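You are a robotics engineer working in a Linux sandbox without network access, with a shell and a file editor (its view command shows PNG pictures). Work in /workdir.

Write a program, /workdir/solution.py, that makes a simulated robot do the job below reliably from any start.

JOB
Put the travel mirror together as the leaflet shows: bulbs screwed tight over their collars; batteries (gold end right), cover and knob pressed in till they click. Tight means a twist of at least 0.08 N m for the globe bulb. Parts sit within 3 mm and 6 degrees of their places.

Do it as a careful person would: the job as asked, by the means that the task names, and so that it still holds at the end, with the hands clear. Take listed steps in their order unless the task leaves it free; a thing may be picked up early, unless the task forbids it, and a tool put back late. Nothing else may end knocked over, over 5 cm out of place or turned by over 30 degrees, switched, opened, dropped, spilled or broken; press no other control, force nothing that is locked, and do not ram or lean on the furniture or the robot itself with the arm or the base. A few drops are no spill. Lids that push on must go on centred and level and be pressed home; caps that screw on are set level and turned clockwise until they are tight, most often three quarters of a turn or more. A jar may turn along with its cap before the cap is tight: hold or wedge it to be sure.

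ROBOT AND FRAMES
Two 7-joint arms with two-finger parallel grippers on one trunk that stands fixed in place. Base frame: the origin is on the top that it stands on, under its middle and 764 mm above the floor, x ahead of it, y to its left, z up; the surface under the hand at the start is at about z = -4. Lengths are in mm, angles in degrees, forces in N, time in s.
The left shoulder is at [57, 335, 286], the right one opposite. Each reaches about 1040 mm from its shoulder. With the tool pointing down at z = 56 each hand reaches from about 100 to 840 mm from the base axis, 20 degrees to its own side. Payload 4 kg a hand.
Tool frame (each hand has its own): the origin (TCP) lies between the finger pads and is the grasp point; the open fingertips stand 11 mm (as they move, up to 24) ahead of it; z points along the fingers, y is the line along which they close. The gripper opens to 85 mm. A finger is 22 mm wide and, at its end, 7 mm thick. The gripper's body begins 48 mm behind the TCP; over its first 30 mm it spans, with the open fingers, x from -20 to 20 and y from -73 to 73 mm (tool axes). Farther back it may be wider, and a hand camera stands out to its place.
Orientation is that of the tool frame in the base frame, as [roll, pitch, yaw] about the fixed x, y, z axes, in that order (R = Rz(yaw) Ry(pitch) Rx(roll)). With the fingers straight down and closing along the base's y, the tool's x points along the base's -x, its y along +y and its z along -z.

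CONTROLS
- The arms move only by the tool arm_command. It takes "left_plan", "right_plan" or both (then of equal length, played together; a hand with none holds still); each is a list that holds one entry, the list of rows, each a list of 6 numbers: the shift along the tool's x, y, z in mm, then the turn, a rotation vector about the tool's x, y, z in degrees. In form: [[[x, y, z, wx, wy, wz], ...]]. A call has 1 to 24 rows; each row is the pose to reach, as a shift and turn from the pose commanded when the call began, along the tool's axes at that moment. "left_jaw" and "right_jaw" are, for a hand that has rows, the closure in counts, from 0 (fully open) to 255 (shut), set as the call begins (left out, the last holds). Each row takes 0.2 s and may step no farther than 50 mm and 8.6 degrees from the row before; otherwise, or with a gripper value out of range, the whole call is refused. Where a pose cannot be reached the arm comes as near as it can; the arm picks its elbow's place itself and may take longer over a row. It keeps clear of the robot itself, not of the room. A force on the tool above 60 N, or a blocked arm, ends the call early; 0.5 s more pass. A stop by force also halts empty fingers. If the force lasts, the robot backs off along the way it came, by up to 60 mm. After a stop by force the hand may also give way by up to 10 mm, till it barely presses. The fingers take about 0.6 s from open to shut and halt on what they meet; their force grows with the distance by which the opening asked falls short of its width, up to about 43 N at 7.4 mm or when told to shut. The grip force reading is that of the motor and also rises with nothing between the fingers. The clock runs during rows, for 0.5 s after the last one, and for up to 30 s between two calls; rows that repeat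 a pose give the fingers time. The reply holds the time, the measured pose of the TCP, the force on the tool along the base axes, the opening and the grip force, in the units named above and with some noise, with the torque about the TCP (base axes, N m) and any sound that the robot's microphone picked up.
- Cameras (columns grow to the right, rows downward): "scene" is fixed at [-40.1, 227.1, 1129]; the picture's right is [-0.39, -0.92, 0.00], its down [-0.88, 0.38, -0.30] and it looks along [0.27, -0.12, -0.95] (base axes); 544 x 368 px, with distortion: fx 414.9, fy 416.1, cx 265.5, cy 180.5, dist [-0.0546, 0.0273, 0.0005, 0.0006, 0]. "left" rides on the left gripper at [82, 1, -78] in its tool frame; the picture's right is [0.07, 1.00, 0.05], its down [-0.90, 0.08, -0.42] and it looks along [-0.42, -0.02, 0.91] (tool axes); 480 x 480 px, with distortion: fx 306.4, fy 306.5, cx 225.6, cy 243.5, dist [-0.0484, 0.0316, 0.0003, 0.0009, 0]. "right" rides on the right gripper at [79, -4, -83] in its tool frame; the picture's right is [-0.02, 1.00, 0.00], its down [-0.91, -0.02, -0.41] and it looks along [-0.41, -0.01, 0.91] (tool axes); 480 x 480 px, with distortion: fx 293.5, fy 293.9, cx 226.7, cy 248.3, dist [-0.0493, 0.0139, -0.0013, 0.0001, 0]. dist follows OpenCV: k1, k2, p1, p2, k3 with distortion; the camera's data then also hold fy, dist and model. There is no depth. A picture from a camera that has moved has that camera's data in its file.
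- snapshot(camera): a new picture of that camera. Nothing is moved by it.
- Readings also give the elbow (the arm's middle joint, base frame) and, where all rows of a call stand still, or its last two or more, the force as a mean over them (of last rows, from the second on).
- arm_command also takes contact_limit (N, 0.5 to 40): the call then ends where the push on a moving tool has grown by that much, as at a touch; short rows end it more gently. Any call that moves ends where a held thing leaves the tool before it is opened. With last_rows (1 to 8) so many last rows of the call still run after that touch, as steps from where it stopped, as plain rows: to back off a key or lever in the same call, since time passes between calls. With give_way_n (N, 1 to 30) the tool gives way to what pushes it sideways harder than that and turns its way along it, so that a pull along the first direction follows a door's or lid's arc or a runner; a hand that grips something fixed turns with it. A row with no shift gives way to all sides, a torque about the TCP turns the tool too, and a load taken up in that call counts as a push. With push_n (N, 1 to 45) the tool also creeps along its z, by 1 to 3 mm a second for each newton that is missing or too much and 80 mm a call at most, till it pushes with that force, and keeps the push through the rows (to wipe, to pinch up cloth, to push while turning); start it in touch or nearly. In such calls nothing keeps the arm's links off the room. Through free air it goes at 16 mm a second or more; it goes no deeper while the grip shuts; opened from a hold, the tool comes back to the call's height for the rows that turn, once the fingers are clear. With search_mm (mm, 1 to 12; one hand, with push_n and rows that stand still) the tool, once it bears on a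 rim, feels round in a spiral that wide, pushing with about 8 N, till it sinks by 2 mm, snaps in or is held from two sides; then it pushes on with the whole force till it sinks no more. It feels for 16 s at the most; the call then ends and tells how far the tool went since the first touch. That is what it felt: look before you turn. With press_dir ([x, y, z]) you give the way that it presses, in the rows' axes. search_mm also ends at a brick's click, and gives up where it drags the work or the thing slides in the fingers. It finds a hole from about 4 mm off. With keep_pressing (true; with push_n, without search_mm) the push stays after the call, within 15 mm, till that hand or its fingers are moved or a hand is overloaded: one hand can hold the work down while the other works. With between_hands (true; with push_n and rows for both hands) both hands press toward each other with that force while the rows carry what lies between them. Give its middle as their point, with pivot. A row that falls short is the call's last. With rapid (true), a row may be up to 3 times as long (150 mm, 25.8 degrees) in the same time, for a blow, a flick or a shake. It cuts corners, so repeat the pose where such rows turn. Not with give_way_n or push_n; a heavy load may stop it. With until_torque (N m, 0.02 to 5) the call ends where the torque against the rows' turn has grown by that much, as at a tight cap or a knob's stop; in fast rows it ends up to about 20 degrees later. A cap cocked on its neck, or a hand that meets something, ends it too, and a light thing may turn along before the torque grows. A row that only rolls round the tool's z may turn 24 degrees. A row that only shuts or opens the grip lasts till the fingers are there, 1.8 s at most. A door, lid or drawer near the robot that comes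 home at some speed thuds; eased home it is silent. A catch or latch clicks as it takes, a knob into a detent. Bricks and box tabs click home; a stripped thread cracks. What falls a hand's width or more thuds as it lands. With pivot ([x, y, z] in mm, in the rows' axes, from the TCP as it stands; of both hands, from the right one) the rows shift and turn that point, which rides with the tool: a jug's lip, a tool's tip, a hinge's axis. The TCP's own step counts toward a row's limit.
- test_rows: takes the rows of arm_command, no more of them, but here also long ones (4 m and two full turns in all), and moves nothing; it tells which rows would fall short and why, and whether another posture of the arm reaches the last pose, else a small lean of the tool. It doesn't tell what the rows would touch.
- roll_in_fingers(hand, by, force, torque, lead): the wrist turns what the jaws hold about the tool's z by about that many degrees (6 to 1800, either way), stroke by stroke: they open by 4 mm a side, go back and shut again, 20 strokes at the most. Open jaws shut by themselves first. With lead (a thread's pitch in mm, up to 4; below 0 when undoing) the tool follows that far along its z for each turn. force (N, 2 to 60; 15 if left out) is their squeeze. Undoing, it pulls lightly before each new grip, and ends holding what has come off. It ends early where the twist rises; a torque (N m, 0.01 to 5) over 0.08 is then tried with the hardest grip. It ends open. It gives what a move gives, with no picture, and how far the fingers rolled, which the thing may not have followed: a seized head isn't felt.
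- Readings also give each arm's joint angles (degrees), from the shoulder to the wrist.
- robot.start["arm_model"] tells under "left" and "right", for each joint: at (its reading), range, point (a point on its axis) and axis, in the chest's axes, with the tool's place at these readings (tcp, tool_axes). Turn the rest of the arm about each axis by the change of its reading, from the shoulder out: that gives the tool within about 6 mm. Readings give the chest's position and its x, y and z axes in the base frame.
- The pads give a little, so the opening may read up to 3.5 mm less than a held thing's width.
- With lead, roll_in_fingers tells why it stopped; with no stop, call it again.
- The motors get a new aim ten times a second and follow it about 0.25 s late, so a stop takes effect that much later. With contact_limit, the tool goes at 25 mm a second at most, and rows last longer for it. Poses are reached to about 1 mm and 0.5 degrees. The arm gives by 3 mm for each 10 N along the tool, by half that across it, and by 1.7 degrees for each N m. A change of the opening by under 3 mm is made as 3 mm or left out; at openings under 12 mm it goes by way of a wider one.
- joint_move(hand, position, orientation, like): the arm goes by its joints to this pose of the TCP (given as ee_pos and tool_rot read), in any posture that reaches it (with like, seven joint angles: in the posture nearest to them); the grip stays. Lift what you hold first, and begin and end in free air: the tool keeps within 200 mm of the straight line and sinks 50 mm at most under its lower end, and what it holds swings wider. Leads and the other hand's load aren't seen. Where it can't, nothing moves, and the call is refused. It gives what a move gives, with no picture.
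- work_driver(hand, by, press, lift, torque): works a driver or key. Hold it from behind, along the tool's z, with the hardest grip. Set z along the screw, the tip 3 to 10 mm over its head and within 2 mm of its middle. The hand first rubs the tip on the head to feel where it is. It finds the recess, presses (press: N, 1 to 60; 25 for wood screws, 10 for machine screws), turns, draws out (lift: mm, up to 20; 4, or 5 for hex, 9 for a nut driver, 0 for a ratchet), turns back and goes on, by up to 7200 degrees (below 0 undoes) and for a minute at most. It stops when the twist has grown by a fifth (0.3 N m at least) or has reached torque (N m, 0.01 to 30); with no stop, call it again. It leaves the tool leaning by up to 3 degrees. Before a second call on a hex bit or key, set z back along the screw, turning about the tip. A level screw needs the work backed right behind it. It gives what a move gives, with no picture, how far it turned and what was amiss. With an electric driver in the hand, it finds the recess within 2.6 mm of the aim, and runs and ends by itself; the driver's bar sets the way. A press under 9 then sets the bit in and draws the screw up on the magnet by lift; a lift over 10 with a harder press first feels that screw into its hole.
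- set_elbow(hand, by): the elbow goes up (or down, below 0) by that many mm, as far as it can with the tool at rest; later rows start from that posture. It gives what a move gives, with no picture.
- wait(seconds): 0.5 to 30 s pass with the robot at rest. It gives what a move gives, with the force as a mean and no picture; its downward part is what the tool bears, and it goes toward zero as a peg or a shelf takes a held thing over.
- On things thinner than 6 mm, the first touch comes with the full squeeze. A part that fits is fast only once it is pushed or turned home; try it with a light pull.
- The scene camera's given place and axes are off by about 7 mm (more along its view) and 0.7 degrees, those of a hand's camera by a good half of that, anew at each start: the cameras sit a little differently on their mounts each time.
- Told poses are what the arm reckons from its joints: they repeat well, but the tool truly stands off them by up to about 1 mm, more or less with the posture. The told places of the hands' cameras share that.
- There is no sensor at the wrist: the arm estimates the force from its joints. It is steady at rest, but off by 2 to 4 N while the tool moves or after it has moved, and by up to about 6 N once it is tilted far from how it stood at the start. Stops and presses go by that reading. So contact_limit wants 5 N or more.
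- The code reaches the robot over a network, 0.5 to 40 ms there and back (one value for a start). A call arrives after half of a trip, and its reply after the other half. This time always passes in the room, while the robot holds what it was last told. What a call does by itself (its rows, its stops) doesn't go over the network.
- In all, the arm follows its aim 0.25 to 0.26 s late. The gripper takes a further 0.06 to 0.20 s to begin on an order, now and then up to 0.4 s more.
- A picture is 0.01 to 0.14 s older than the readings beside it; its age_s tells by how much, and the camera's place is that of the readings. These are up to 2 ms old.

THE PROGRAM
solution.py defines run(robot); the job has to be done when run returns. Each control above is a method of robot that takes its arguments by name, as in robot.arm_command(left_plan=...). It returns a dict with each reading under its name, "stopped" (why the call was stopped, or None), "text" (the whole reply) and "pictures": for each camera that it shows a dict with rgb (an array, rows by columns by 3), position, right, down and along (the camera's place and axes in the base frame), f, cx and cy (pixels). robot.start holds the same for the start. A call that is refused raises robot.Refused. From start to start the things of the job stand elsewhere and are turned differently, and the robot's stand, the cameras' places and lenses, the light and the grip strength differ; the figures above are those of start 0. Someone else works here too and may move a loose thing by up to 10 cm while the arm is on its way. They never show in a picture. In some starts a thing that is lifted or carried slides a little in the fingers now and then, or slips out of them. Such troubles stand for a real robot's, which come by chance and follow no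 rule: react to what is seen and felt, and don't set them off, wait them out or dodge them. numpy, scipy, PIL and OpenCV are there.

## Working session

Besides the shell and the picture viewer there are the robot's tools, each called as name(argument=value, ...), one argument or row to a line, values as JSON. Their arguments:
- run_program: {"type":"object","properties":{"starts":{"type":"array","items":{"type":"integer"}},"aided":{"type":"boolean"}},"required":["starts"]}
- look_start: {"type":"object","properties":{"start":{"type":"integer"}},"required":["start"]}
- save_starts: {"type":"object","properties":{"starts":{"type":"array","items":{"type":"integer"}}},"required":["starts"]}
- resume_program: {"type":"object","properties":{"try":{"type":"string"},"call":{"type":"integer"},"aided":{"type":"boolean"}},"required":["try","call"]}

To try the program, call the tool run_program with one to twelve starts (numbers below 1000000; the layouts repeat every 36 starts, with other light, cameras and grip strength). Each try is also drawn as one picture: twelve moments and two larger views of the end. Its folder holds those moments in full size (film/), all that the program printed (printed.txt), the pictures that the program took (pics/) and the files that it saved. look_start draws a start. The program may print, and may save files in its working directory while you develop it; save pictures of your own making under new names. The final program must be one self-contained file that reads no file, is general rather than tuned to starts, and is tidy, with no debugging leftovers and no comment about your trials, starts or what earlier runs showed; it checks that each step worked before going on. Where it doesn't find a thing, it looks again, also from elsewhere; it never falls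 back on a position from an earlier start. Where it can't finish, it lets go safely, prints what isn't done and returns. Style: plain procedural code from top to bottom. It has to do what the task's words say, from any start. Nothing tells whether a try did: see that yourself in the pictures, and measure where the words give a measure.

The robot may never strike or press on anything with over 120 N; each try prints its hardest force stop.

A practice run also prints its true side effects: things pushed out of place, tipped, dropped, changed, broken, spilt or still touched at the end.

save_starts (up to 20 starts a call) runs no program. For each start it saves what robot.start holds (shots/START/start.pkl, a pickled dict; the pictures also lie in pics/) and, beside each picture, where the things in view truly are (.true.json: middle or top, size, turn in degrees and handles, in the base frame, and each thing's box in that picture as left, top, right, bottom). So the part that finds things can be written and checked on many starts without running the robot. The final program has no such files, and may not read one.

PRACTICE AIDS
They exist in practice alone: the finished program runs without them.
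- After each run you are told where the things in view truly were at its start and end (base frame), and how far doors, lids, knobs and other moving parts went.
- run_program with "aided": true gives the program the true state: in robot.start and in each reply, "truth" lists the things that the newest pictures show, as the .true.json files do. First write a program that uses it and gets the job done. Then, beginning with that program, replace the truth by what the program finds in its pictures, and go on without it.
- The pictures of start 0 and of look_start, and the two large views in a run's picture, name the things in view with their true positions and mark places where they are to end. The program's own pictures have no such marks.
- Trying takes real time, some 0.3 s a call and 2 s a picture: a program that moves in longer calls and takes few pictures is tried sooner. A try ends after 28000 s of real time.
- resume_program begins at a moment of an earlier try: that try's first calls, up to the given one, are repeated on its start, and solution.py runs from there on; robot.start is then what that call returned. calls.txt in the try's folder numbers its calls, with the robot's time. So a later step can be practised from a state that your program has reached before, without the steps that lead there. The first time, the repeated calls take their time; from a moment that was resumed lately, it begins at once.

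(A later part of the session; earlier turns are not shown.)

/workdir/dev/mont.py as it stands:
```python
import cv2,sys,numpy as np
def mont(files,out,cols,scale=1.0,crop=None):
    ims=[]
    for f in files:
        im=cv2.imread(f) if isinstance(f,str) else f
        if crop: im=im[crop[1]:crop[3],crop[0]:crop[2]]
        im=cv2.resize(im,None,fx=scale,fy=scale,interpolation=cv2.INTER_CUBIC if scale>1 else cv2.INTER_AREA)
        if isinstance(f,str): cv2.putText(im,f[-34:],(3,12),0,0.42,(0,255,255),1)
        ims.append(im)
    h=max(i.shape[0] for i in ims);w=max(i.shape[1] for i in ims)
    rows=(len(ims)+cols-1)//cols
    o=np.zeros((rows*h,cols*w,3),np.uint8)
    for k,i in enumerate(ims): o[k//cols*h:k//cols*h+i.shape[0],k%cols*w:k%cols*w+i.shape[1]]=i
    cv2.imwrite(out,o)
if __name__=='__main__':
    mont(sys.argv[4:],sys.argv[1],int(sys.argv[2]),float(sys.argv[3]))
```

View /workdir/v/a.png

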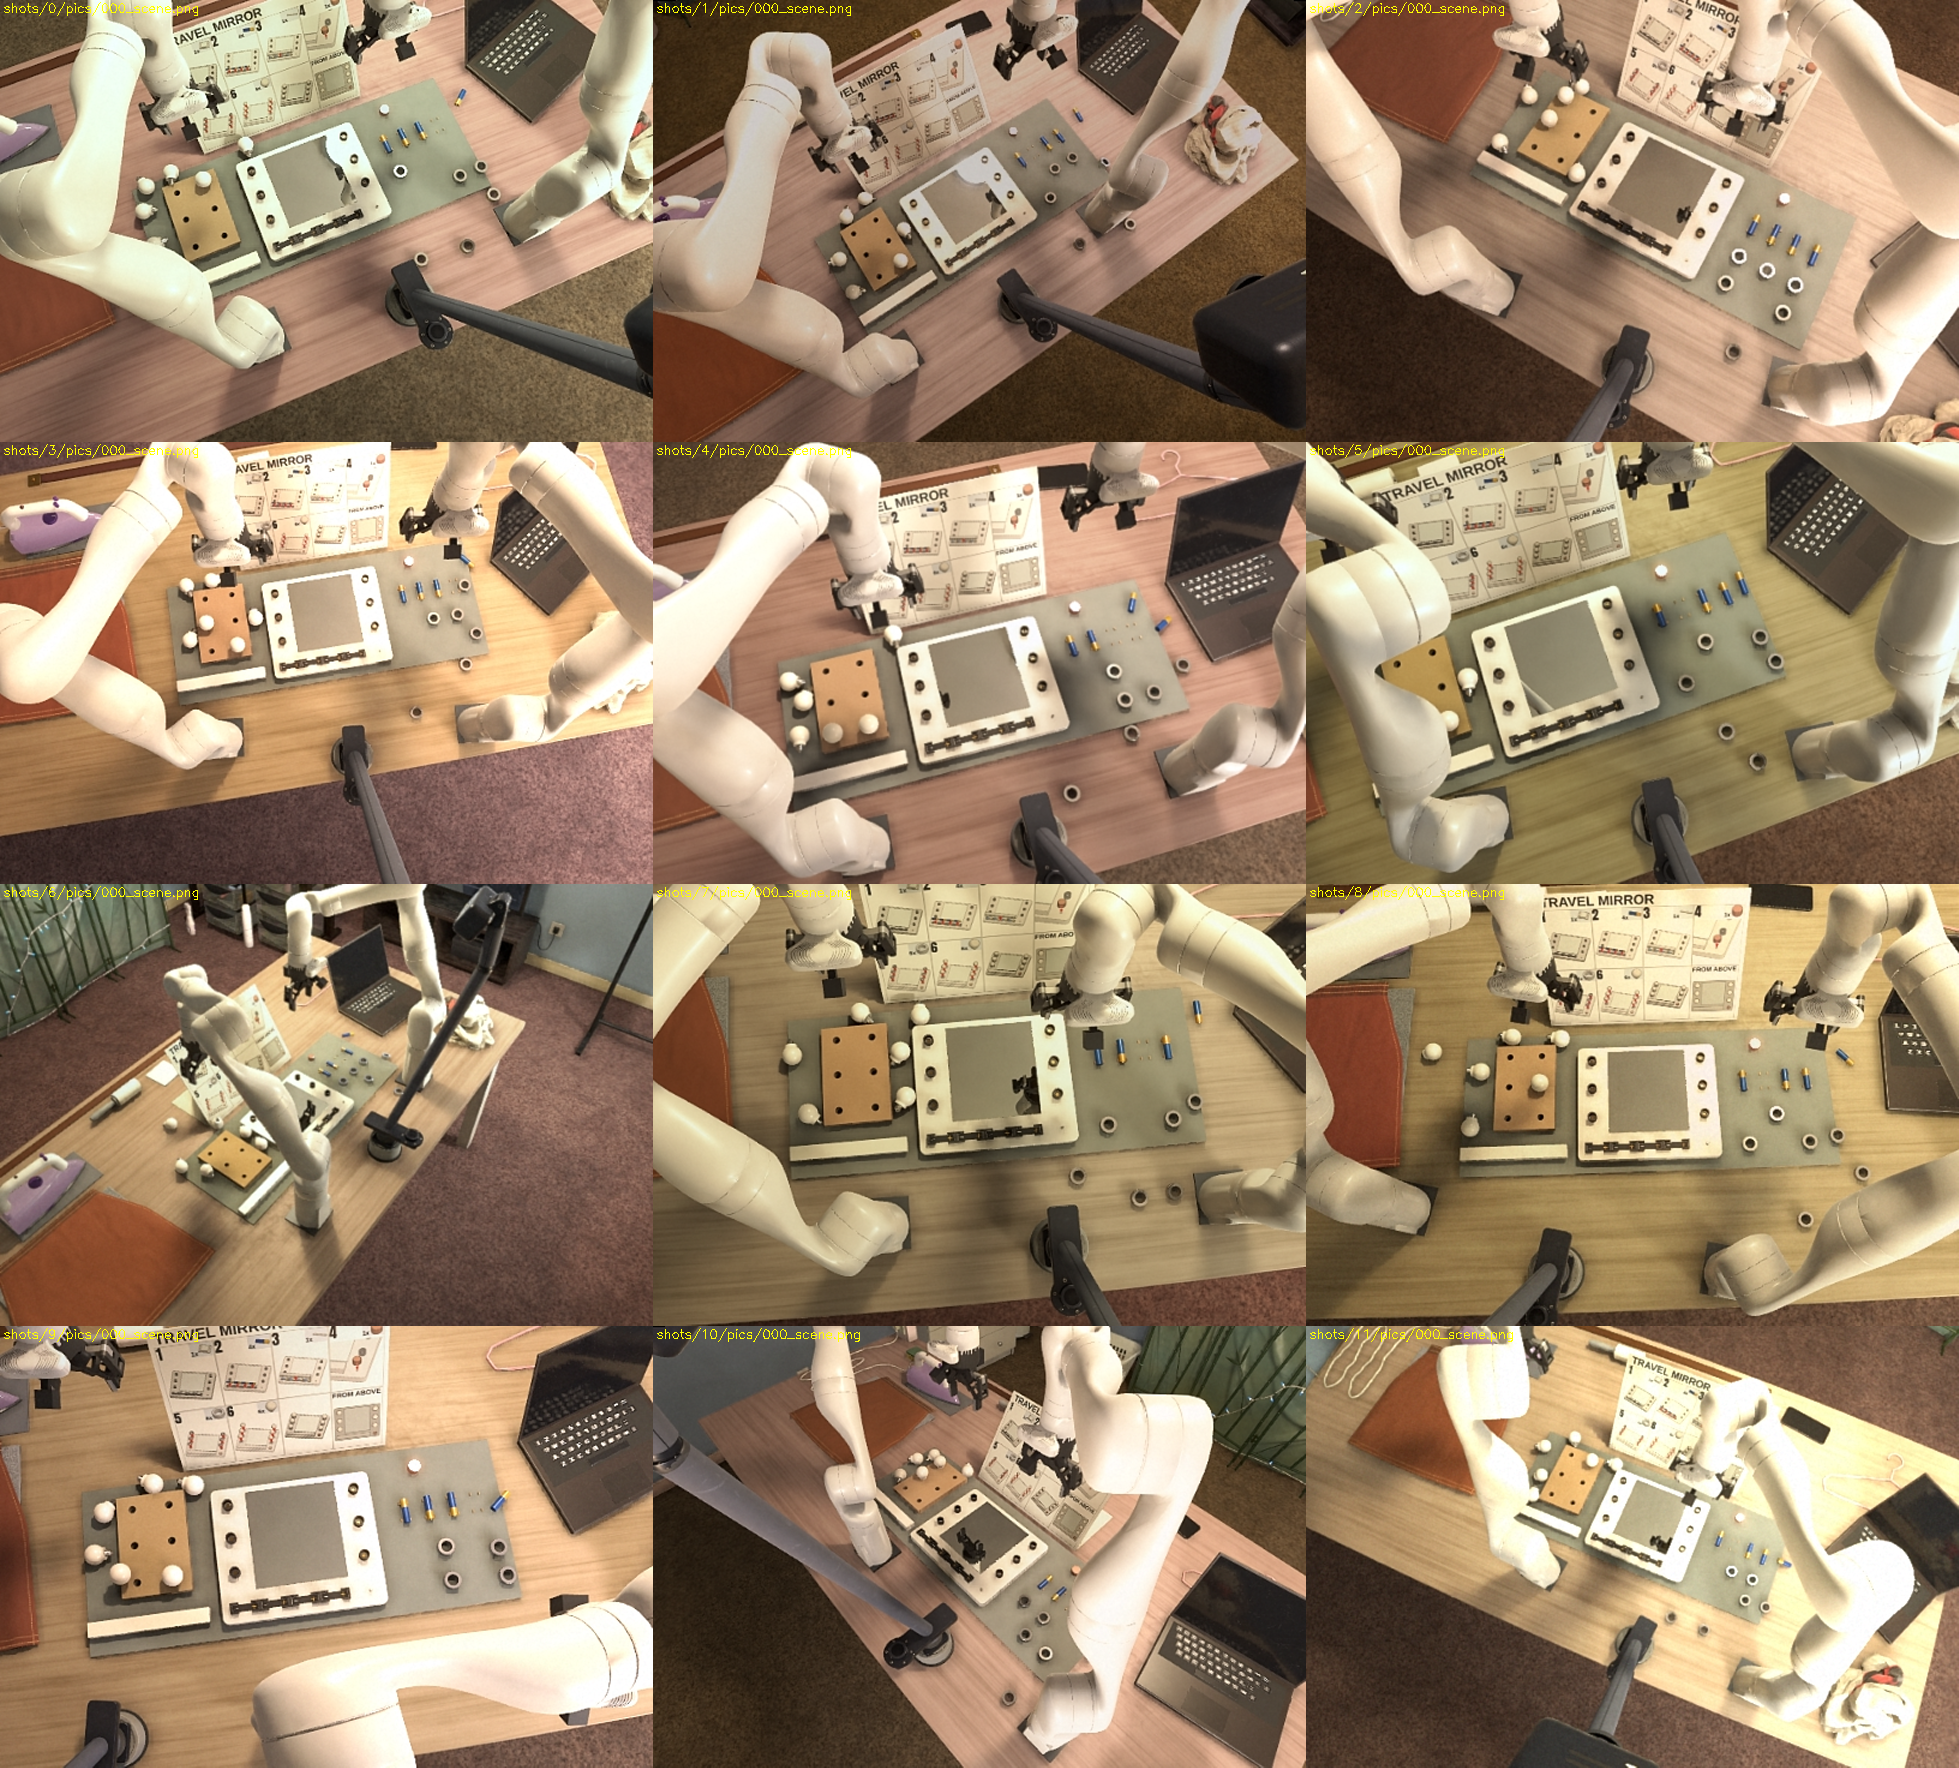

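save_starts(
  starts=[26,27,28,29,30,31,32,33,34,35,36,37,45,61,72,97],
)

```text
shots/26: start.pkl, pics/000_scene.true.json, pics/000_right.true.json, pics/000_left.true.json
shots/27: start.pkl, pics/000_scene.true.json, pics/000_right.true.json, pics/000_left.true.json
shots/28: start.pkl, pics/000_scene.true.json, pics/000_right.true.json, pics/000_left.true.json
shots/29: start.pkl, pics/000_scene.true.json, pics/000_right.true.json, pics/000_left.true.json
shots/30: start.pkl, pics/000_scene.true.json, pics/000_right.true.json, pics/000_left.true.json
shots/31: start.pkl, pics/000_scene.true.json, pics/000_right.true.json, pics/000_left.true.json
shots/32: start.pkl, pics/000_scene.true.json, pics/000_right.true.json, pics/000_left.true.json
shots/33: start.pkl, pics/000_scene.true.json, pics/000_right.true.json, pics/000_left.true.json
shots/34: start.pkl, pics/000_scene.true.json, pics/000_right.true.json, pics/000_left.true.json
shots/35: start.pkl, pics/000_scene.true.json, pics/000_right.true.json, pics/000_left.true.json
shots/36: start.pkl, pics/000_scene.true.json, pics/000_right.true.json, pics/000_left.true.json
shots/37: start.pkl, pics/000_scene.true.json, pics/000_right.true.json, pics/000_left.true.json
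shots/45: start.pkl, pics/000_scene.true.json, pics/000_right.true.json, pics/000_left.true.json
shots/61: start.pkl, pics/000_scene.true.json, pics/000_right.true.json, pics/000_left.true.json
shots/72: start.pkl, pics/000_scene.true.json, pics/000_right.true.json, pics/000_left.true.json
shots/97: start.pkl, pics/000_scene.true.json, pics/000_right.true.json, pics/000_left.true.json
```

```bash
cd /workdir; python3 dev/mont.py v/a.png 3 1.2 shots/{12..23}/pics/000_scene.png;  python3 dev/mont.py v/b.png 3 1.2 shots/{24..35}/pics/000_scene.png; python3 dev/mont.py v/c.png 3 1.2 shots/{36,37,45,61,72,97}/pics/000_scene.png
python3 - <<'E'
import json,pickle
for s in list(range(0,38))+[45,61,72,97]:
    d=json.load(open(f'shots/{s}/pics/000_scene.true.json'))
    p=pickle.load(open(f'shots/{s}/start.pkl','rb'))
    for t in d['things']:
        if t['name']=='travel mirror': print(s,t['centre'],t['size'][0],t['yaw'],t['foot_top_z'],p['left_ee_pos'],p['right_ee_pos'],p['pictures']['scene']['position'],p['arm_model']['left']['point'][0],p['arm_model']['right']['point'][0], p['chest position'])
E
```

```text
0 [328.0, 94.0, 22.0] 301.0 -92.0 [5.0, 40.0] [463.2, 284.3, 278.2] [448.2, -105.0, 294.8] [ -40.1  227.1 1129. ] [60.0, 330.0, -128.3] [60.0, -330.0, -128.3] [-0.0, -0.0, 285.9]
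1 [283.0, -34.0, 23.0] 296.0 -91.0 [5.0, 40.0] [436.7, 144.3, 293.7] [382.5, -254.1, 354.4] [ -10.7  143.9 1062.3] [60.0, 330.0, -128.3] [60.0, -330.0, -128.3] [-0.1, -0.0, 285.8]
2 [375.0, 53.0, 26.0] 315.0 -101.0 [8.0, 45.0] [459.6, 291.0, 277.6] [455.7, -61.5, 286.7] [ -22.8  -51.5 1025. ] [60.0, 330.0, -128.3] [60.0, -330.0, -128.3] [0.0, 0.1, 285.8]
3 [359.0, 46.0, 24.0] 316.0 -84.0 [6.0, 43.0] [403.2, 222.0, 347.9] [428.2, -167.9, 354.8] [  37.8   69.2 1163.7] [60.0, 330.0, -128.3] [60.0, -330.0, -128.3] [-0.0, -0.0, 285.9]
4 [330.0, 41.0, 21.0] 318.0 -88.0 [2.0, 40.0] [420.2, 187.2, 272.8] [496.7, -221.3, 295.2] [ -50.4   97.4 1062.8] [60.0, 330.0, -128.3] [60.0, -330.0, -128.3] [0.2, -0.2, 285.9]
5 [317.0, 130.0, 27.0] 315.0 -82.0 [8.0, 46.0] [539.7, 401.5, 284.4] [535.8, -90.9, 276.0] [  94.9   71.  1082.2] [60.0, 330.0, -128.3] [60.0, -330.0, -128.3] [0.2, -0.1, 286.0]
6 [306.0, 41.0, 18.0] 300.0 -93.0 [0.0, 36.0] [483.6, 247.6, 276.2] [428.9, -163.9, 289.0] [-407.8 1012.4 1382.4] [60.0, 330.0, -128.3] [60.0, -330.0, -128.3] [-0.1, 0.1, 285.9]
7 [323.0, 100.0, 22.0] 308.0 -89.0 [3.0, 40.0] [447.2, 308.9, 336.8] [374.8, -28.4, 264.1] [  63.4  144.  1127.5] [60.0, 330.0, -128.3] [60.0, -330.0, -128.3] [-0.0, -0.1, 285.9]
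8 [376.0, -111.0, 24.0] 296.0 -77.0 [7.0, 42.0] [449.5, 94.7, 254.9] [465.0, -354.0, 310.4] [   9.2 -171.5 1136.8] [60.0, 330.0, -128.3] [60.0, -330.0, -128.3] [0.0, 0.1, 285.7]
9 [374.0, -325.0, 25.0] 316.0 -81.0 [6.0, 44.0] [543.2, -4.8, 333.1] [169.2, -662.9, 323.6] [ 126.1 -355.7 1079.2] [60.0, 330.0, -128.3] [60.0, -330.0, -128.3] [-0.0, -0.1, 286.1]
10 [294.0, 143.0, 20.0] 317.0 -90.0 [1.0, 38.0] [429.5, 333.8, 334.0] [376.1, 3.5, 312.5] [-125.1 -310.7  907.1] [60.0, 330.0, -128.3] [60.0, -330.0, -128.3] [0.0, 0.2, 285.9]
11 [325.0, 131.0, 25.0] 301.0 -84.0 [7.0, 43.0] [433.9, 532.8, 357.2] [373.2, 49.8, 293.7] [ -25.    33.7 1119.2] [60.0, 330.0, -128.3] [60.0, -330.0, -128.3] [0.2, -0.1, 286.1]
12 [306.0, 107.0, 20.0] 309.0 -88.0 [2.0, 38.0] [412.3, 353.8, 296.3] [374.0, -41.2, 310.9] [-122.    80.5 1047.2] [60.0, 330.0, -128.3] [60.0, -330.0, -128.3] [-0.2, -0.1, 285.8]
13 [308.0, 131.0, 24.0] 309.0 -85.0 [5.0, 42.0] [391.5, 431.5, 300.0] [374.4, 37.9, 299.4] [ -29.4  -17.  1096. ] [60.0, 330.0, -128.3] [60.0, -330.0, -128.3] [0.1, -0.2, 285.9]
14 [328.0, 72.0, 19.0] 313.0 -93.0 [0.0, 37.0] [431.0, 330.6, 293.7] [375.8, -11.3, 248.5] [ -97.8   64.4 1097.6] [60.0, 330.0, -128.3] [60.0, -330.0, -128.3] [-0.1, 0.0, 285.7]
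15 [365.0, 92.0, 19.0] 317.0 -93.0 [0.0, 38.0] [448.9, 305.5, 284.4] [450.4, -90.6, 309.9] [157.7 836.6 723.2] [60.0, 330.0, -128.3] [60.0, -330.0, -128.3] [-0.2, -0.0, 285.8]
16 [351.0, 123.0, 27.0] 304.0 -99.0 [9.0, 45.0] [506.6, 555.4, 270.2] [374.6, -33.4, 286.4] [ -89.6   58.1 1096.7] [60.0, 330.0, -128.3] [60.0, -330.0, -128.3] [0.0, 0.2, 285.6]
17 [344.0, -120.0, 26.0] 304.0 -94.0 [8.0, 44.0] [539.9, 61.0, 291.7] [462.3, -286.2, 324.4] [  80.8  -38.1 1164. ] [60.0, 330.0, -128.3] [60.0, -330.0, -128.3] [0.0, -0.0, 285.8]
18 [331.0, 210.0, 26.0] 303.0 -104.0 [8.0, 44.0] [426.1, 620.4, 310.7] [368.8, 73.7, 331.5] [  59.7 1056.5  771.6] [60.0, 330.0, -128.3] [60.0, -330.0, -128.3] [0.1, 0.1, 285.7]
19 [329.0, 93.0, 18.0] 302.0 -96.0 [0.0, 36.0] [468.7, 443.7, 333.7] [374.8, -30.4, 337.1] [-445.9 -415.1  737.5] [60.0, 330.0, -128.3] [60.0, -330.0, -128.3] [-0.2, 0.1, 286.0]
20 [341.0, 44.0, 18.0] 299.0 -99.0 [0.0, 36.0] [423.8, 178.6, 344.0] [446.8, -108.1, 329.4] [182.9 792.5 705.6] [60.0, 330.0, -128.3] [60.0, -330.0, -128.3] [0.2, 0.1, 285.9]
21 [349.0, 16.0, 22.0] 310.0 -89.0 [3.0, 40.0] [428.8, 166.6, 259.9] [427.2, -168.3, 276.3] [ -40.6 -123.1 1047.8] [60.0, 330.0, -128.3] [60.0, -330.0, -128.3] [0.1, -0.0, 285.7]
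22 [354.0, 76.0, 26.0] 315.0 -98.0 [7.0, 44.0] [400.6, 225.8, 280.0] [430.0, -162.4, 265.0] [  80.7  127.6 1081.8] [60.0, 330.0, -128.3] [60.0, -330.0, -128.3] [0.2, 0.1, 285.7]
23 [347.0, -145.0, 20.0] 300.0 -84.0 [2.0, 38.0] [376.1, -4.4, 251.1] [284.8, -737.1, 287.2] [-111.8 -331.8 1102. ] [60.0, 330.0, -128.3] [60.0, -330.0, -128.3] [0.1, -0.2, 285.7]
24 [364.0, -134.0, 21.0] 307.0 -79.0 [3.0, 39.0] [458.6, 31.6, 252.4] [481.0, -494.3, 277.8] [-162.6  286.3  897.9] [60.0, 330.0, -128.3] [60.0, -330.0, -128.3] [-0.0, 0.2, 285.8]
25 [439.0, -1.0, 22.0] 311.0 129.0 [3.0, 40.0] [440.9, 128.9, 260.9] [419.1, -189.9, 268.4] [ 808.6  155.1 1052.5] [60.0, 330.0, -128.3] [60.0, -330.0, -128.3] [-0.1, -0.1, 285.8]
26 [335.0, 52.0, 25.0] 301.0 -97.0 [8.0, 43.0] [436.8, 322.3, 254.4] [535.2, -91.4, 270.4] [-207.4  595.7  825.4] [60.0, 330.0, -128.3] [60.0, -330.0, -128.3] [-0.1, -0.2, 285.7]
27 [338.0, 81.0, 24.0] 312.0 -81.0 [6.0, 43.0] [398.3, 229.1, 316.8] [457.5, -51.9, 278.7] [ 194.9 -779.9  647.8] [60.0, 330.0, -128.3] [60.0, -330.0, -128.3] [-0.1, 0.2, 285.9]
28 [378.0, 136.0, 25.0] 318.0 -103.0 [7.0, 44.0] [510.5, 486.3, 277.2] [375.0, -30.8, 309.8] [ 185.3  404.2 1076.2] [60.0, 330.0, -128.3] [60.0, -330.0, -128.3] [-0.0, -0.1, 285.7]
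29 [305.0, 126.0, 22.0] 302.0 -84.0 [4.0, 40.0] [480.9, 431.4, 329.0] [376.3, -17.9, 257.1] [-126.3 -138.4 1074. ] [60.0, 330.0, -128.3] [60.0, -330.0, -128.3] [-0.2, -0.1, 285.8]
30 [348.0, 199.0, 24.0] 302.0 -90.0 [6.0, 42.0] [408.2, 476.1, 297.8] [373.3, 42.0, 271.0] [-365.6 -413.8  748.6] [60.0, 330.0, -128.3] [60.0, -330.0, -128.3] [-0.1, -0.1, 285.9]
31 [334.0, -116.0, 19.0] 310.0 -89.0 [0.0, 37.0] [455.6, 63.4, 254.8] [470.3, -414.9, 347.9] [  58.8   69.9 1146.7] [60.0, 330.0, -128.3] [60.0, -330.0, -128.3] [0.0, -0.0, 285.8]
32 [364.0, -104.0, 25.0] 317.0 -76.0 [6.0, 43.0] [458.4, 38.1, 248.3] [442.9, -444.0, 354.4] [ 278.8 -944.3  636.4] [60.0, 330.0, -128.3] [60.0, -330.0, -128.3] [0.0, -0.1, 285.7]
33 [349.0, 111.0, 25.0] 300.0 -102.0 [8.0, 43.0] [471.2, 341.3, 251.3] [535.7, -91.0, 291.7] [  10.9 -145.7 1094.4] [60.0, 330.0, -128.3] [60.0, -330.0, -128.3] [-0.1, -0.1, 285.6]
34 [323.0, 127.0, 19.0] 313.0 -82.0 [0.0, 37.0] [376.9, 263.9, 342.8] [372.8, -47.5, 306.1] [  43.7  154.8 1095.4] [60.0, 330.0, -128.3] [60.0, -330.0, -128.3] [0.0, -0.1, 285.9]
35 [334.0, 33.0, 21.0] 312.0 -82.0 [2.0, 39.0] [484.3, 247.8, 286.9] [418.9, -190.8, 337.5] [  68.4  107.1 1102.5] [60.0, 330.0, -128.3] [60.0, -330.0, -128.3] [-0.1, 0.1, 285.7]
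36 [328.0, 94.0, 22.0] 301.0 -92.0 [5.0, 40.0] [550.9, 470.7, 259.2] [455.1, -65.8, 291.8] [  18.5   -3.  1158. ] [60.0, 330.0, -128.3] [60.0, -330.0, -128.3] [-0.1, 0.1, 285.8]
37 [283.0, -34.0, 23.0] 296.0 -91.0 [5.0, 40.0] [442.5, 125.6, 282.6] [451.3, -303.0, 287.8] [  25.9   63.1 1085.8] [60.0, 330.0, -128.3] [60.0, -330.0, -128.3] [0.2, 0.0, 285.8]
45 [374.0, -325.0, 25.0] 316.0 -81.0 [6.0, 44.0] [375.6, -19.9, 252.6] [210.7, -781.2, 275.3] [  79.  -173.  1054.5] [60.0, 330.0, -128.3] [60.0, -330.0, -128.3] [0.1, -0.1, 285.9]
61 [439.0, -1.0, 22.0] 311.0 129.0 [3.0, 40.0] [417.5, 193.6, 339.6] [484.9, -245.9, 260.5] [ 529.7  343.8 1072.9] [60.0, 330.0, -128.3] [60.0, -330.0, -128.3] [0.0, 0.0, 285.7]
72 [328.0, 94.0, 22.0] 301.0 -92.0 [5.0, 40.0] [458.5, 291.8, 254.3] [372.6, -51.9, 330.0] [ -97.  -153.5 1100. ] [60.0, 330.0, -128.3] [60.0, -330.0, -128.3] [-0.1, -0.0, 285.8]
97 [439.0, -1.0, 22.0] 311.0 129.0 [3.0, 40.0] [361.7, 101.2, 350.7] [498.0, -218.1, 298.5] [ 800.4  127.8 1059.2] [60.0, 330.0, -128.3] [60.0, -330.0, -128.3] [-0.1, 0.1, 285.7]
```

View /workdir/v/a.png

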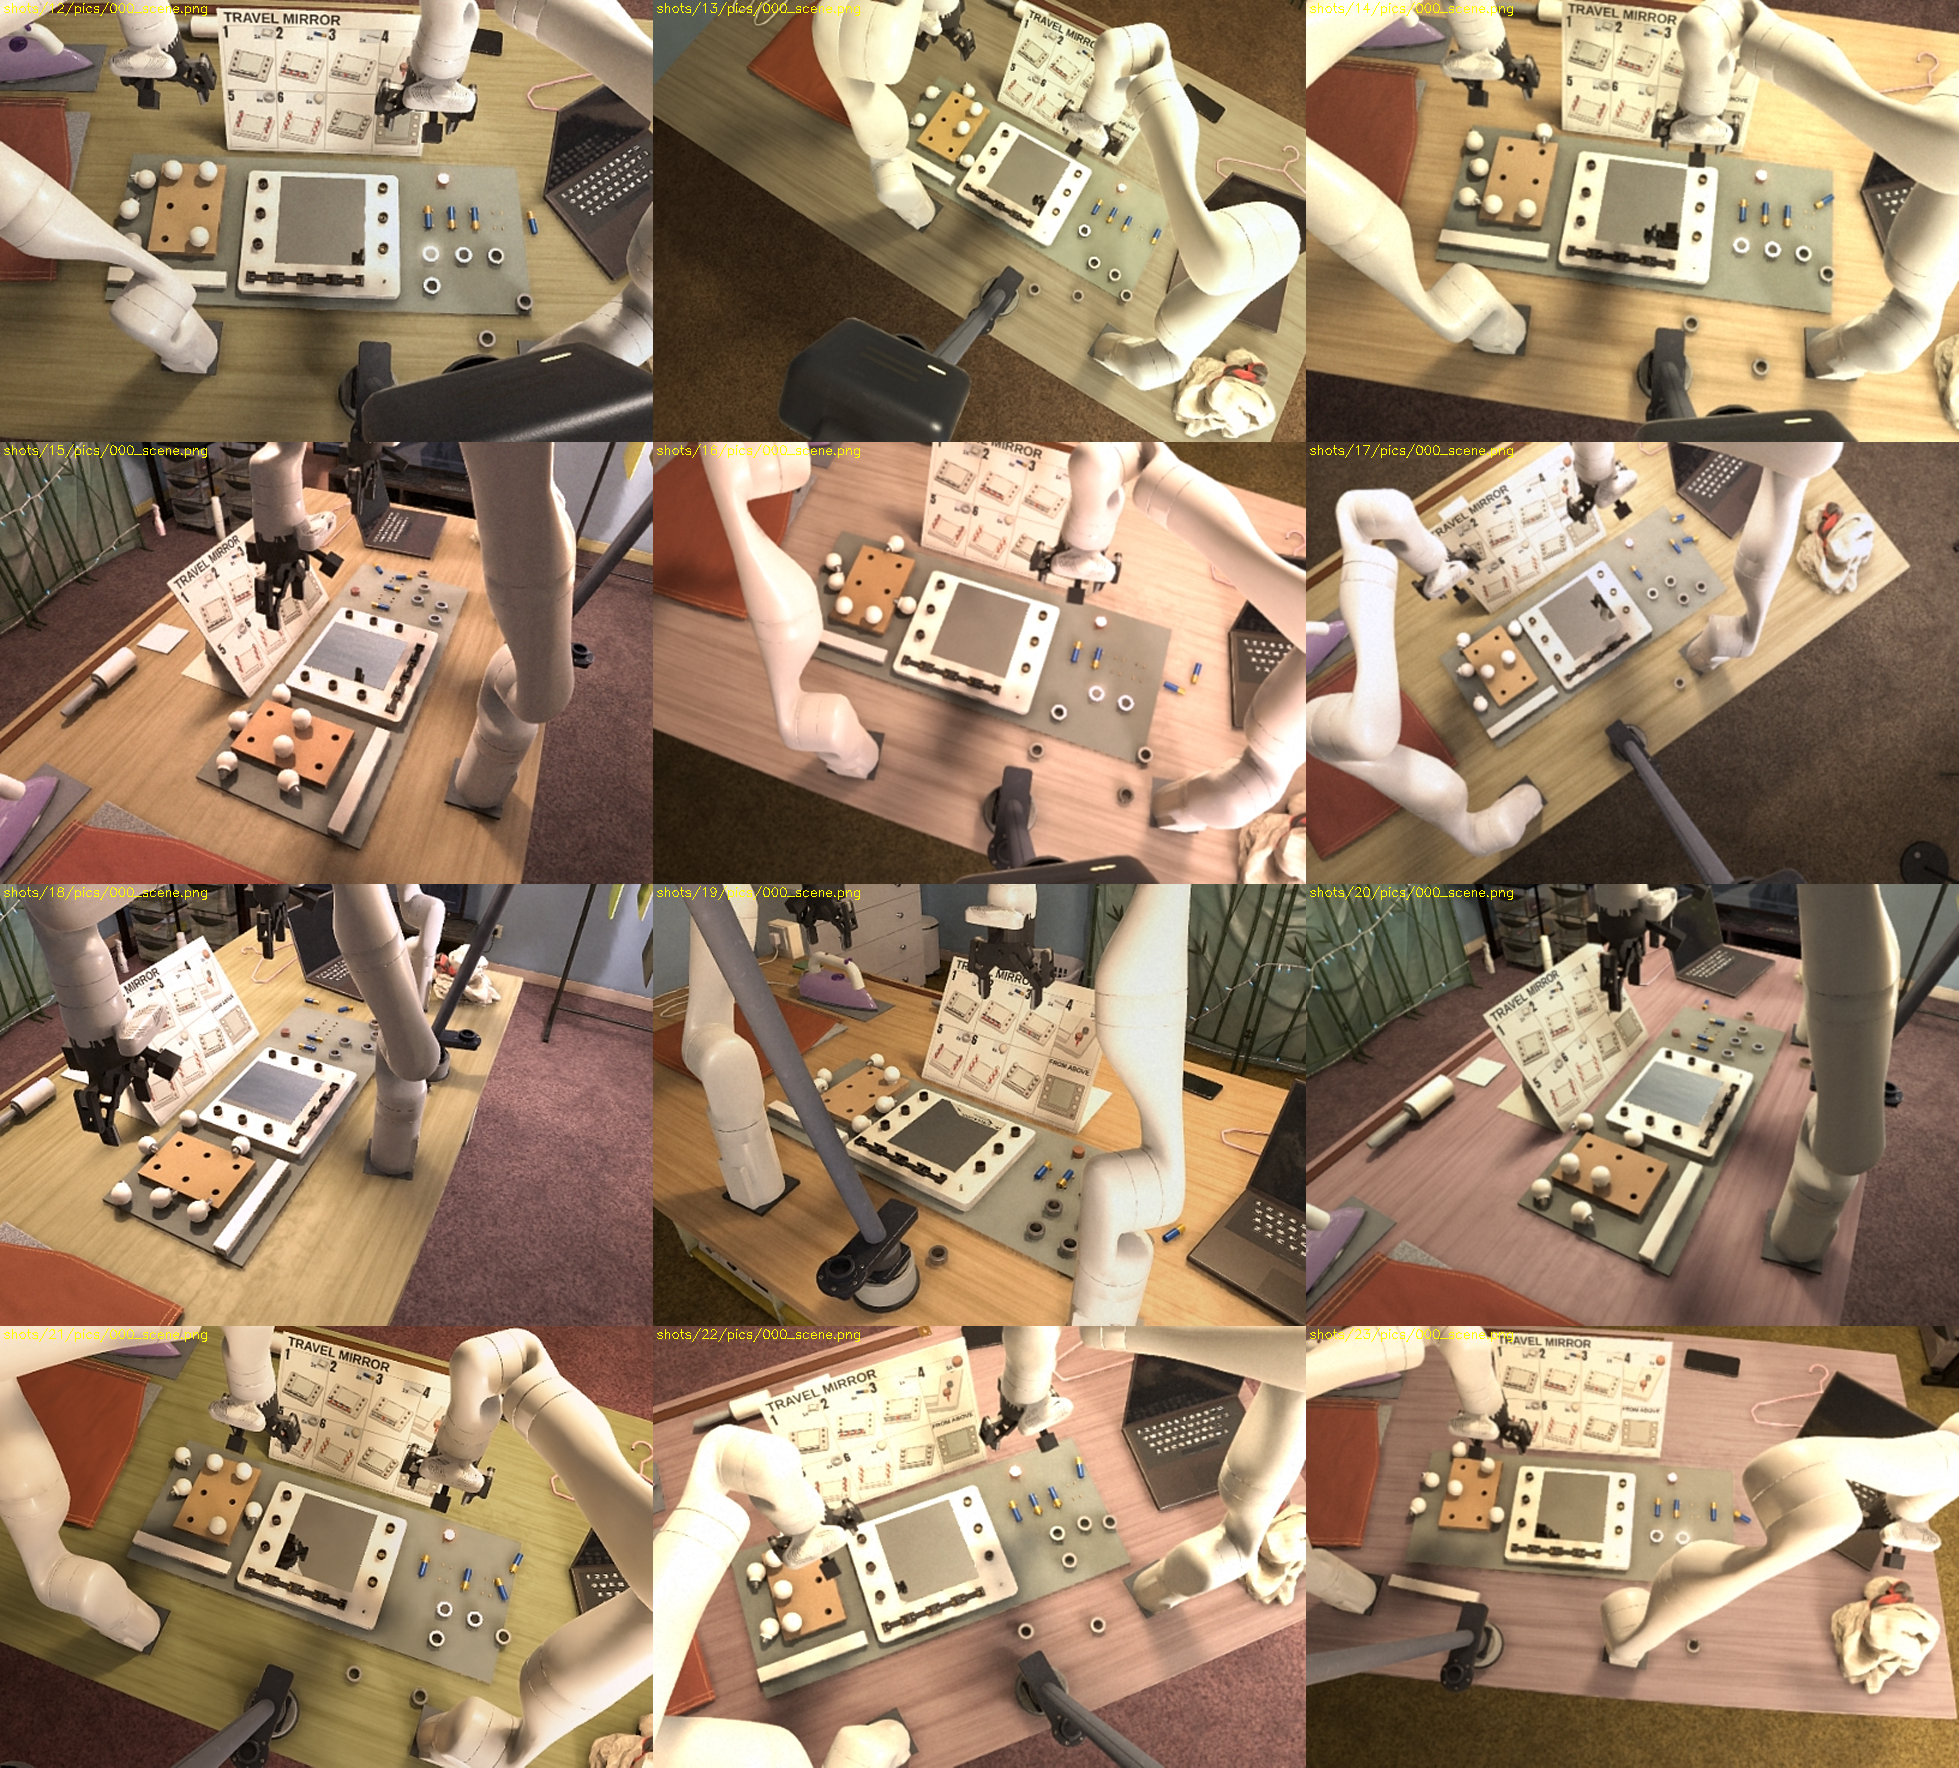

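View /workdir/v/b.png

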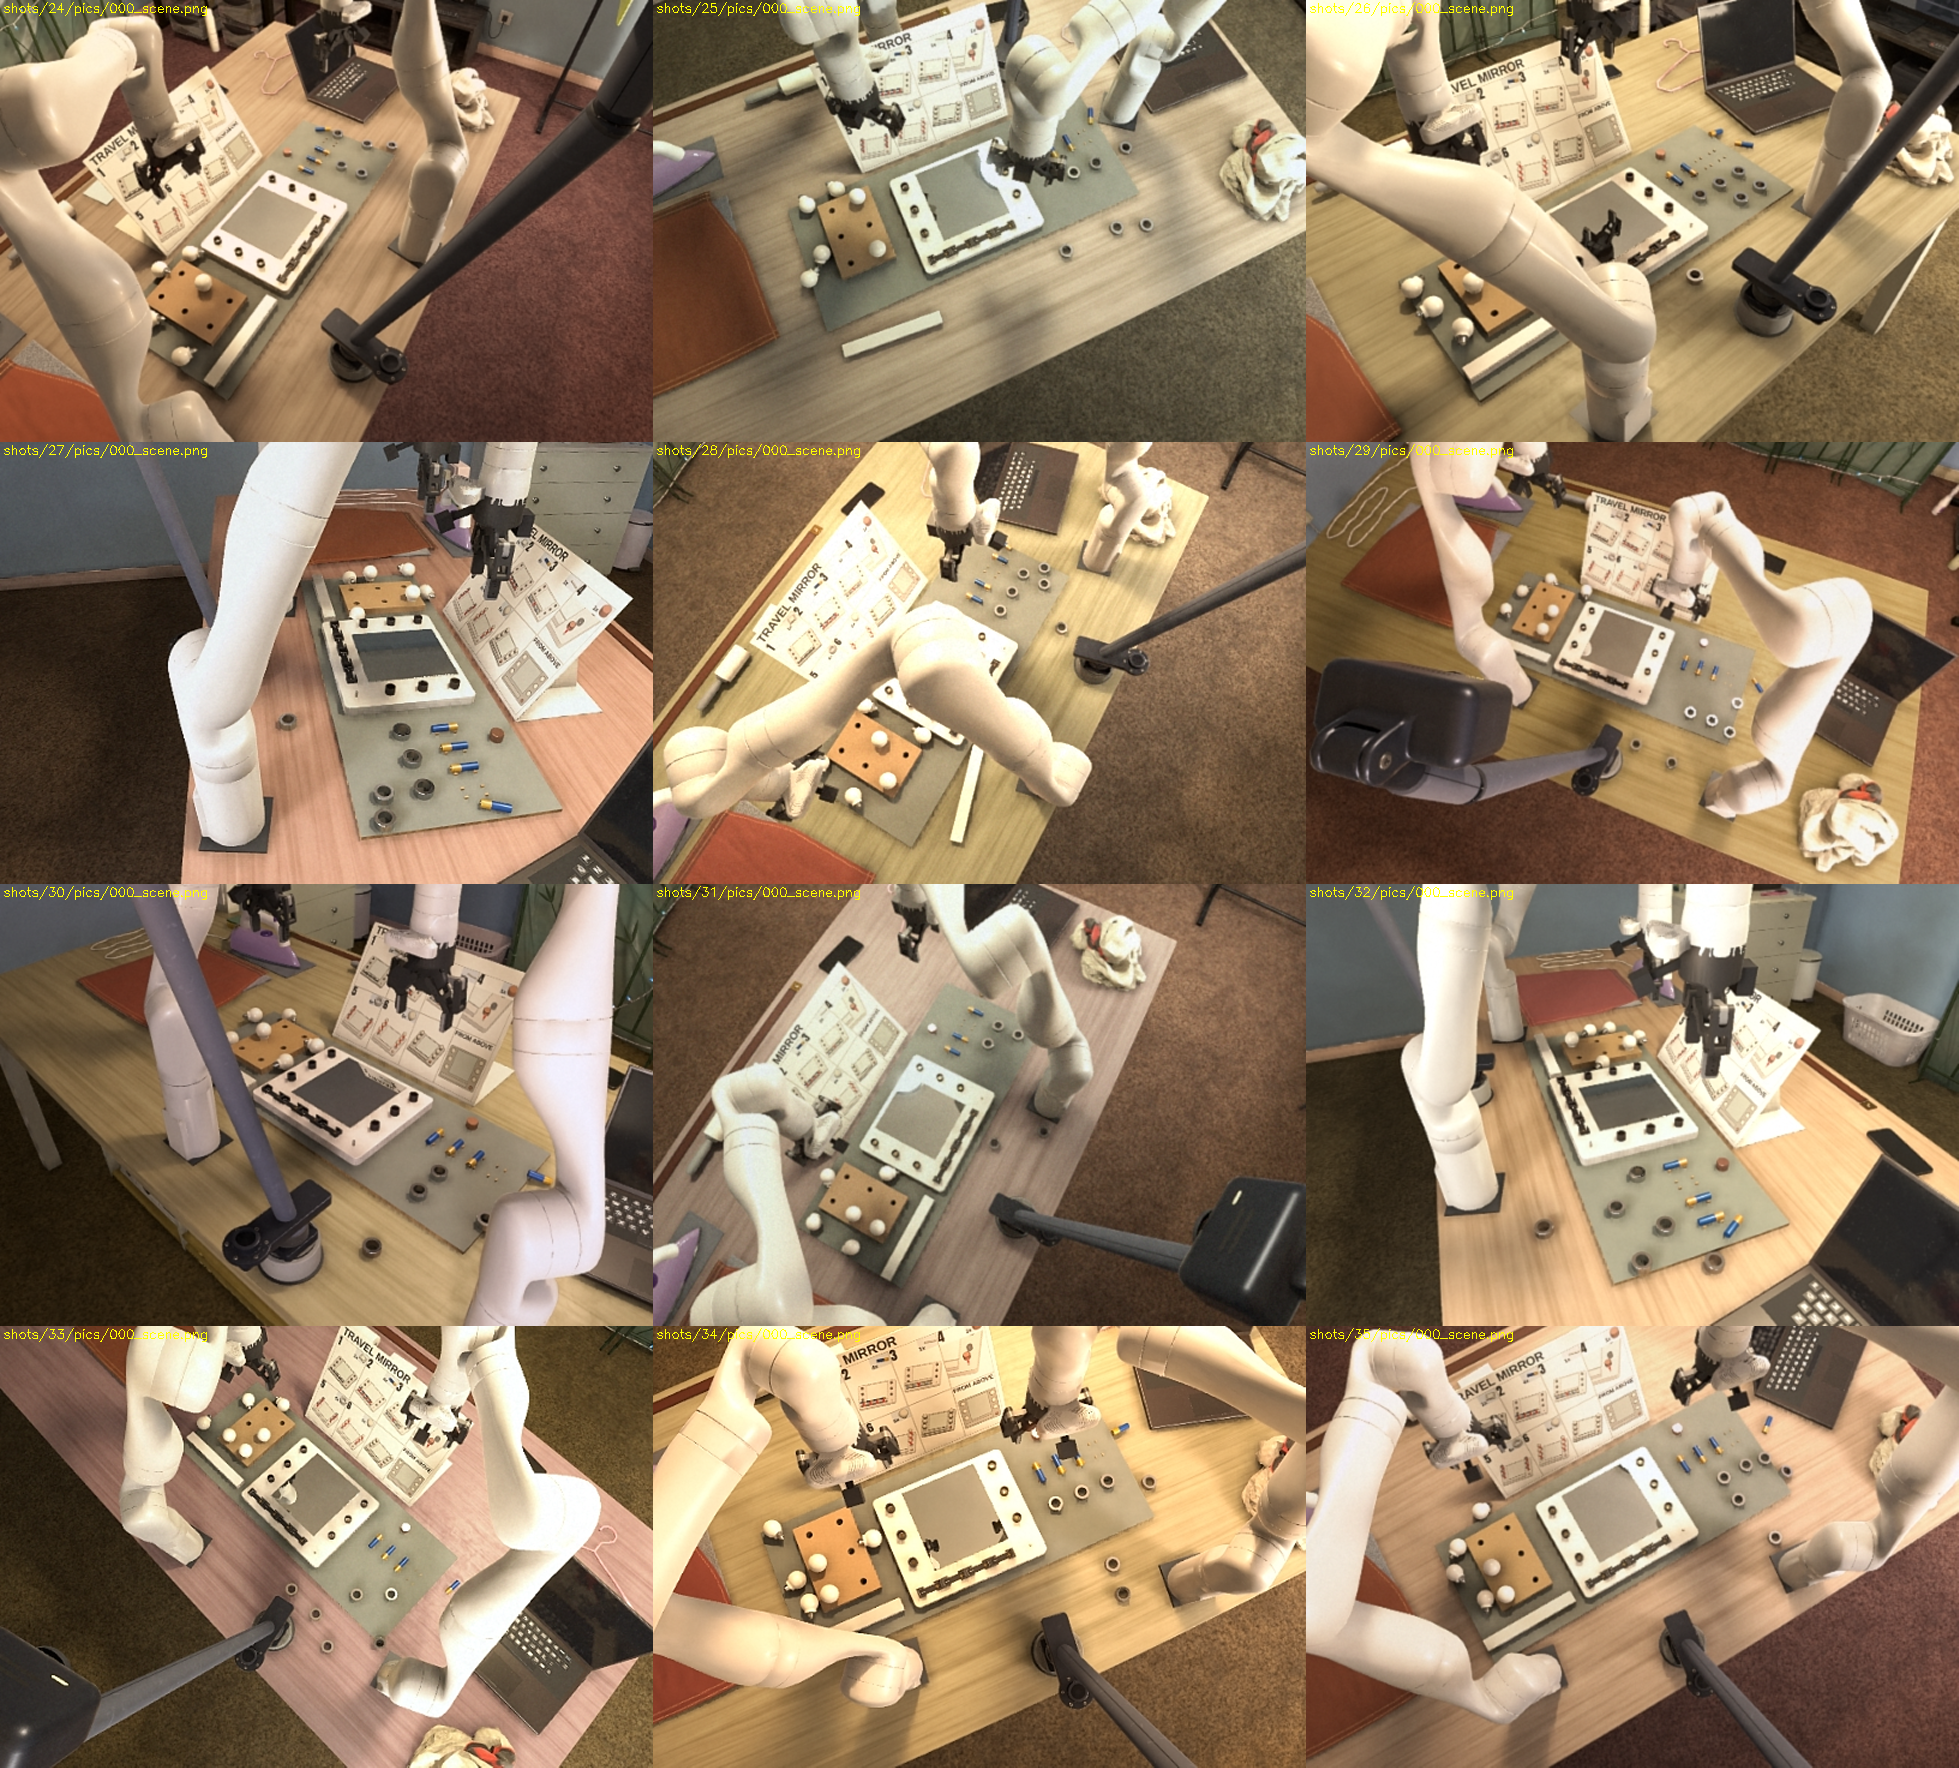

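```bash
cd /workdir; cat > dev/base0.py <<'E'
import numpy as np, pickle, time, cv2
from scipy.spatial.transform import Rotation as Rot
S={}
def pose(h):
    r=S['r']; return np.array(r[h+'_ee_pos'],float), Rot.from_euler('xyz',r[h+'_tool_rot'],degrees=True).as_matrix()
def down(yaw,tilt=0):
    # yaw: azimuth of tool x ; tilt about tool y
    return Rot.from_euler('z',yaw,degrees=True).as_matrix()@np.diag([1,-1,-1.])@Rot.from_euler('y',tilt,degrees=True).as_matrix()
def move(h,p,R=None,jaw=None,step=40,hold=0,show=False,**kw):
    while True:
        p0,R0=pose(h)
        if R is None: R=R0
        d=R0.T@(np.array(p,float)-p0); w=Rot.from_matrix(R0.T@R).as_rotvec(degrees=True)
        n=int(max(1,np.ceil(np.linalg.norm(d)/step),np.ceil(np.linalg.norm(w)/8)))
        m=min(n,24-hold)
        rows=[[float(x) for x in np.r_[d,w]*(k+1)/n] for k in range(m)]
        rows+=[rows[-1]]*hold
        a={h+'_plan':[rows]}
        if jaw is not None: a[h+'_jaw']=int(jaw)
        S['r']=r=S['robot'].arm_command(**a,**kw)
        if show or r['stopped']: rep(h)
        if m==n or r['stopped']: return r
def rep(h,tag=''):
    r=S['r']
    extra=[l for l in r['text'].split('\n') if not l.startswith(('t:','left_','right_','chest'))]
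    print(tag,'t',r['t'],r[h+'_ee_pos'],r[h+'_tool_rot'],'F',r[h+'_force'],'T',r[h+'_torque'],'op',r[h+'_opening'],r[h+'_grip_force'],'stop',r['stopped'],extra)
def snap(c,name):
    r=S['robot'].snapshot(camera=c)
    pickle.dump(r,open(name+'.pkl','wb'))
    return r
def look(h,target,dist,yaw,name,tilt=24):
    R=down(yaw,tilt)
    cam=np.array([80,0,-80.]); al=np.array([-.41,0,.91])
    p=np.array(target,float)-R@(cam+al*dist)
    move(h,p,R,hold=2); rep(h,name+str(p.round(1)))
    return snap(h,name)
E
cat dev/base0.py > solution.py; cat >> solution.py <<'E'
def run(robot):
    S['robot']=robot; S['r']=robot.start
    print([a for a in dir(robot) if not a.startswith('_')])
    print(robot.start.get('truth'))
    t=time.time()
    r=move('right',[350,-250,300])
    print(time.time()-t, {k:(v if k!='pictures' else list(v)) for k,v in r.items()})
    look('left',[580,150,130],260,180,'leaf1',tilt=-25)
    look('left',[580,20,130],260,180,'leaf2',tilt=-25)
    look('left',[328,94,30],380,180,'mir')
    look('left',[235,150,30],170,180,'bat1')
    look('left',[235,60,30],170,180,'bat2')
    look('left',[235,-25,30],160,180,'shaft')
    look('left',[235,110,30],150,180,'bat3',tilt=-10)
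    look('left',[235,-25,30],150,180,'shaft2',tilt=-10)
    look('left',[300,215,30],160,180,'sock')
    look('left',[300,215,30],150,180,'sock2',tilt=-10)
    look('left',[400,400,30],350,180,'tray')
    look('left',[350,474,30],180,180,'bulb')
    look('left',[230,400,30],300,180,'cover',tilt=10)
    move('left',[400,400,300],down(180))
    look('right',[300,-200,10],380,180,'parts')
    look('right',[364,-140,10],160,180,'batt')
    look('right',[364,-140,10],160,230,'batt2',tilt=-10)
    look('right',[285,-116,10],160,180,'collar')
    look('right',[285,-116,10],160,180,'collar2',tilt=-10)
    look('right',[440,-150,10],170,180,'knob')
    r=look('right',[440,-150,10],160,180,'knob2',tilt=-10)
    print({k:(v if k!='pictures' else list(v)) for k,v in r.items()})
    move('right',[400,-200,300],down(180))
    r=robot.test_rows(right_plan=[[[0,0,100,0,0,0],[300,0,280,0,0,0],[330,-100,280,0,0,0]]])
    print(r)
    r=robot.joint_move(hand='right',position=[400,-300,300],orientation=[180,0,90])
    print(r)
    r=robot.wait(seconds=0.5)
    print(r)
E
```

```text
(no output)
```

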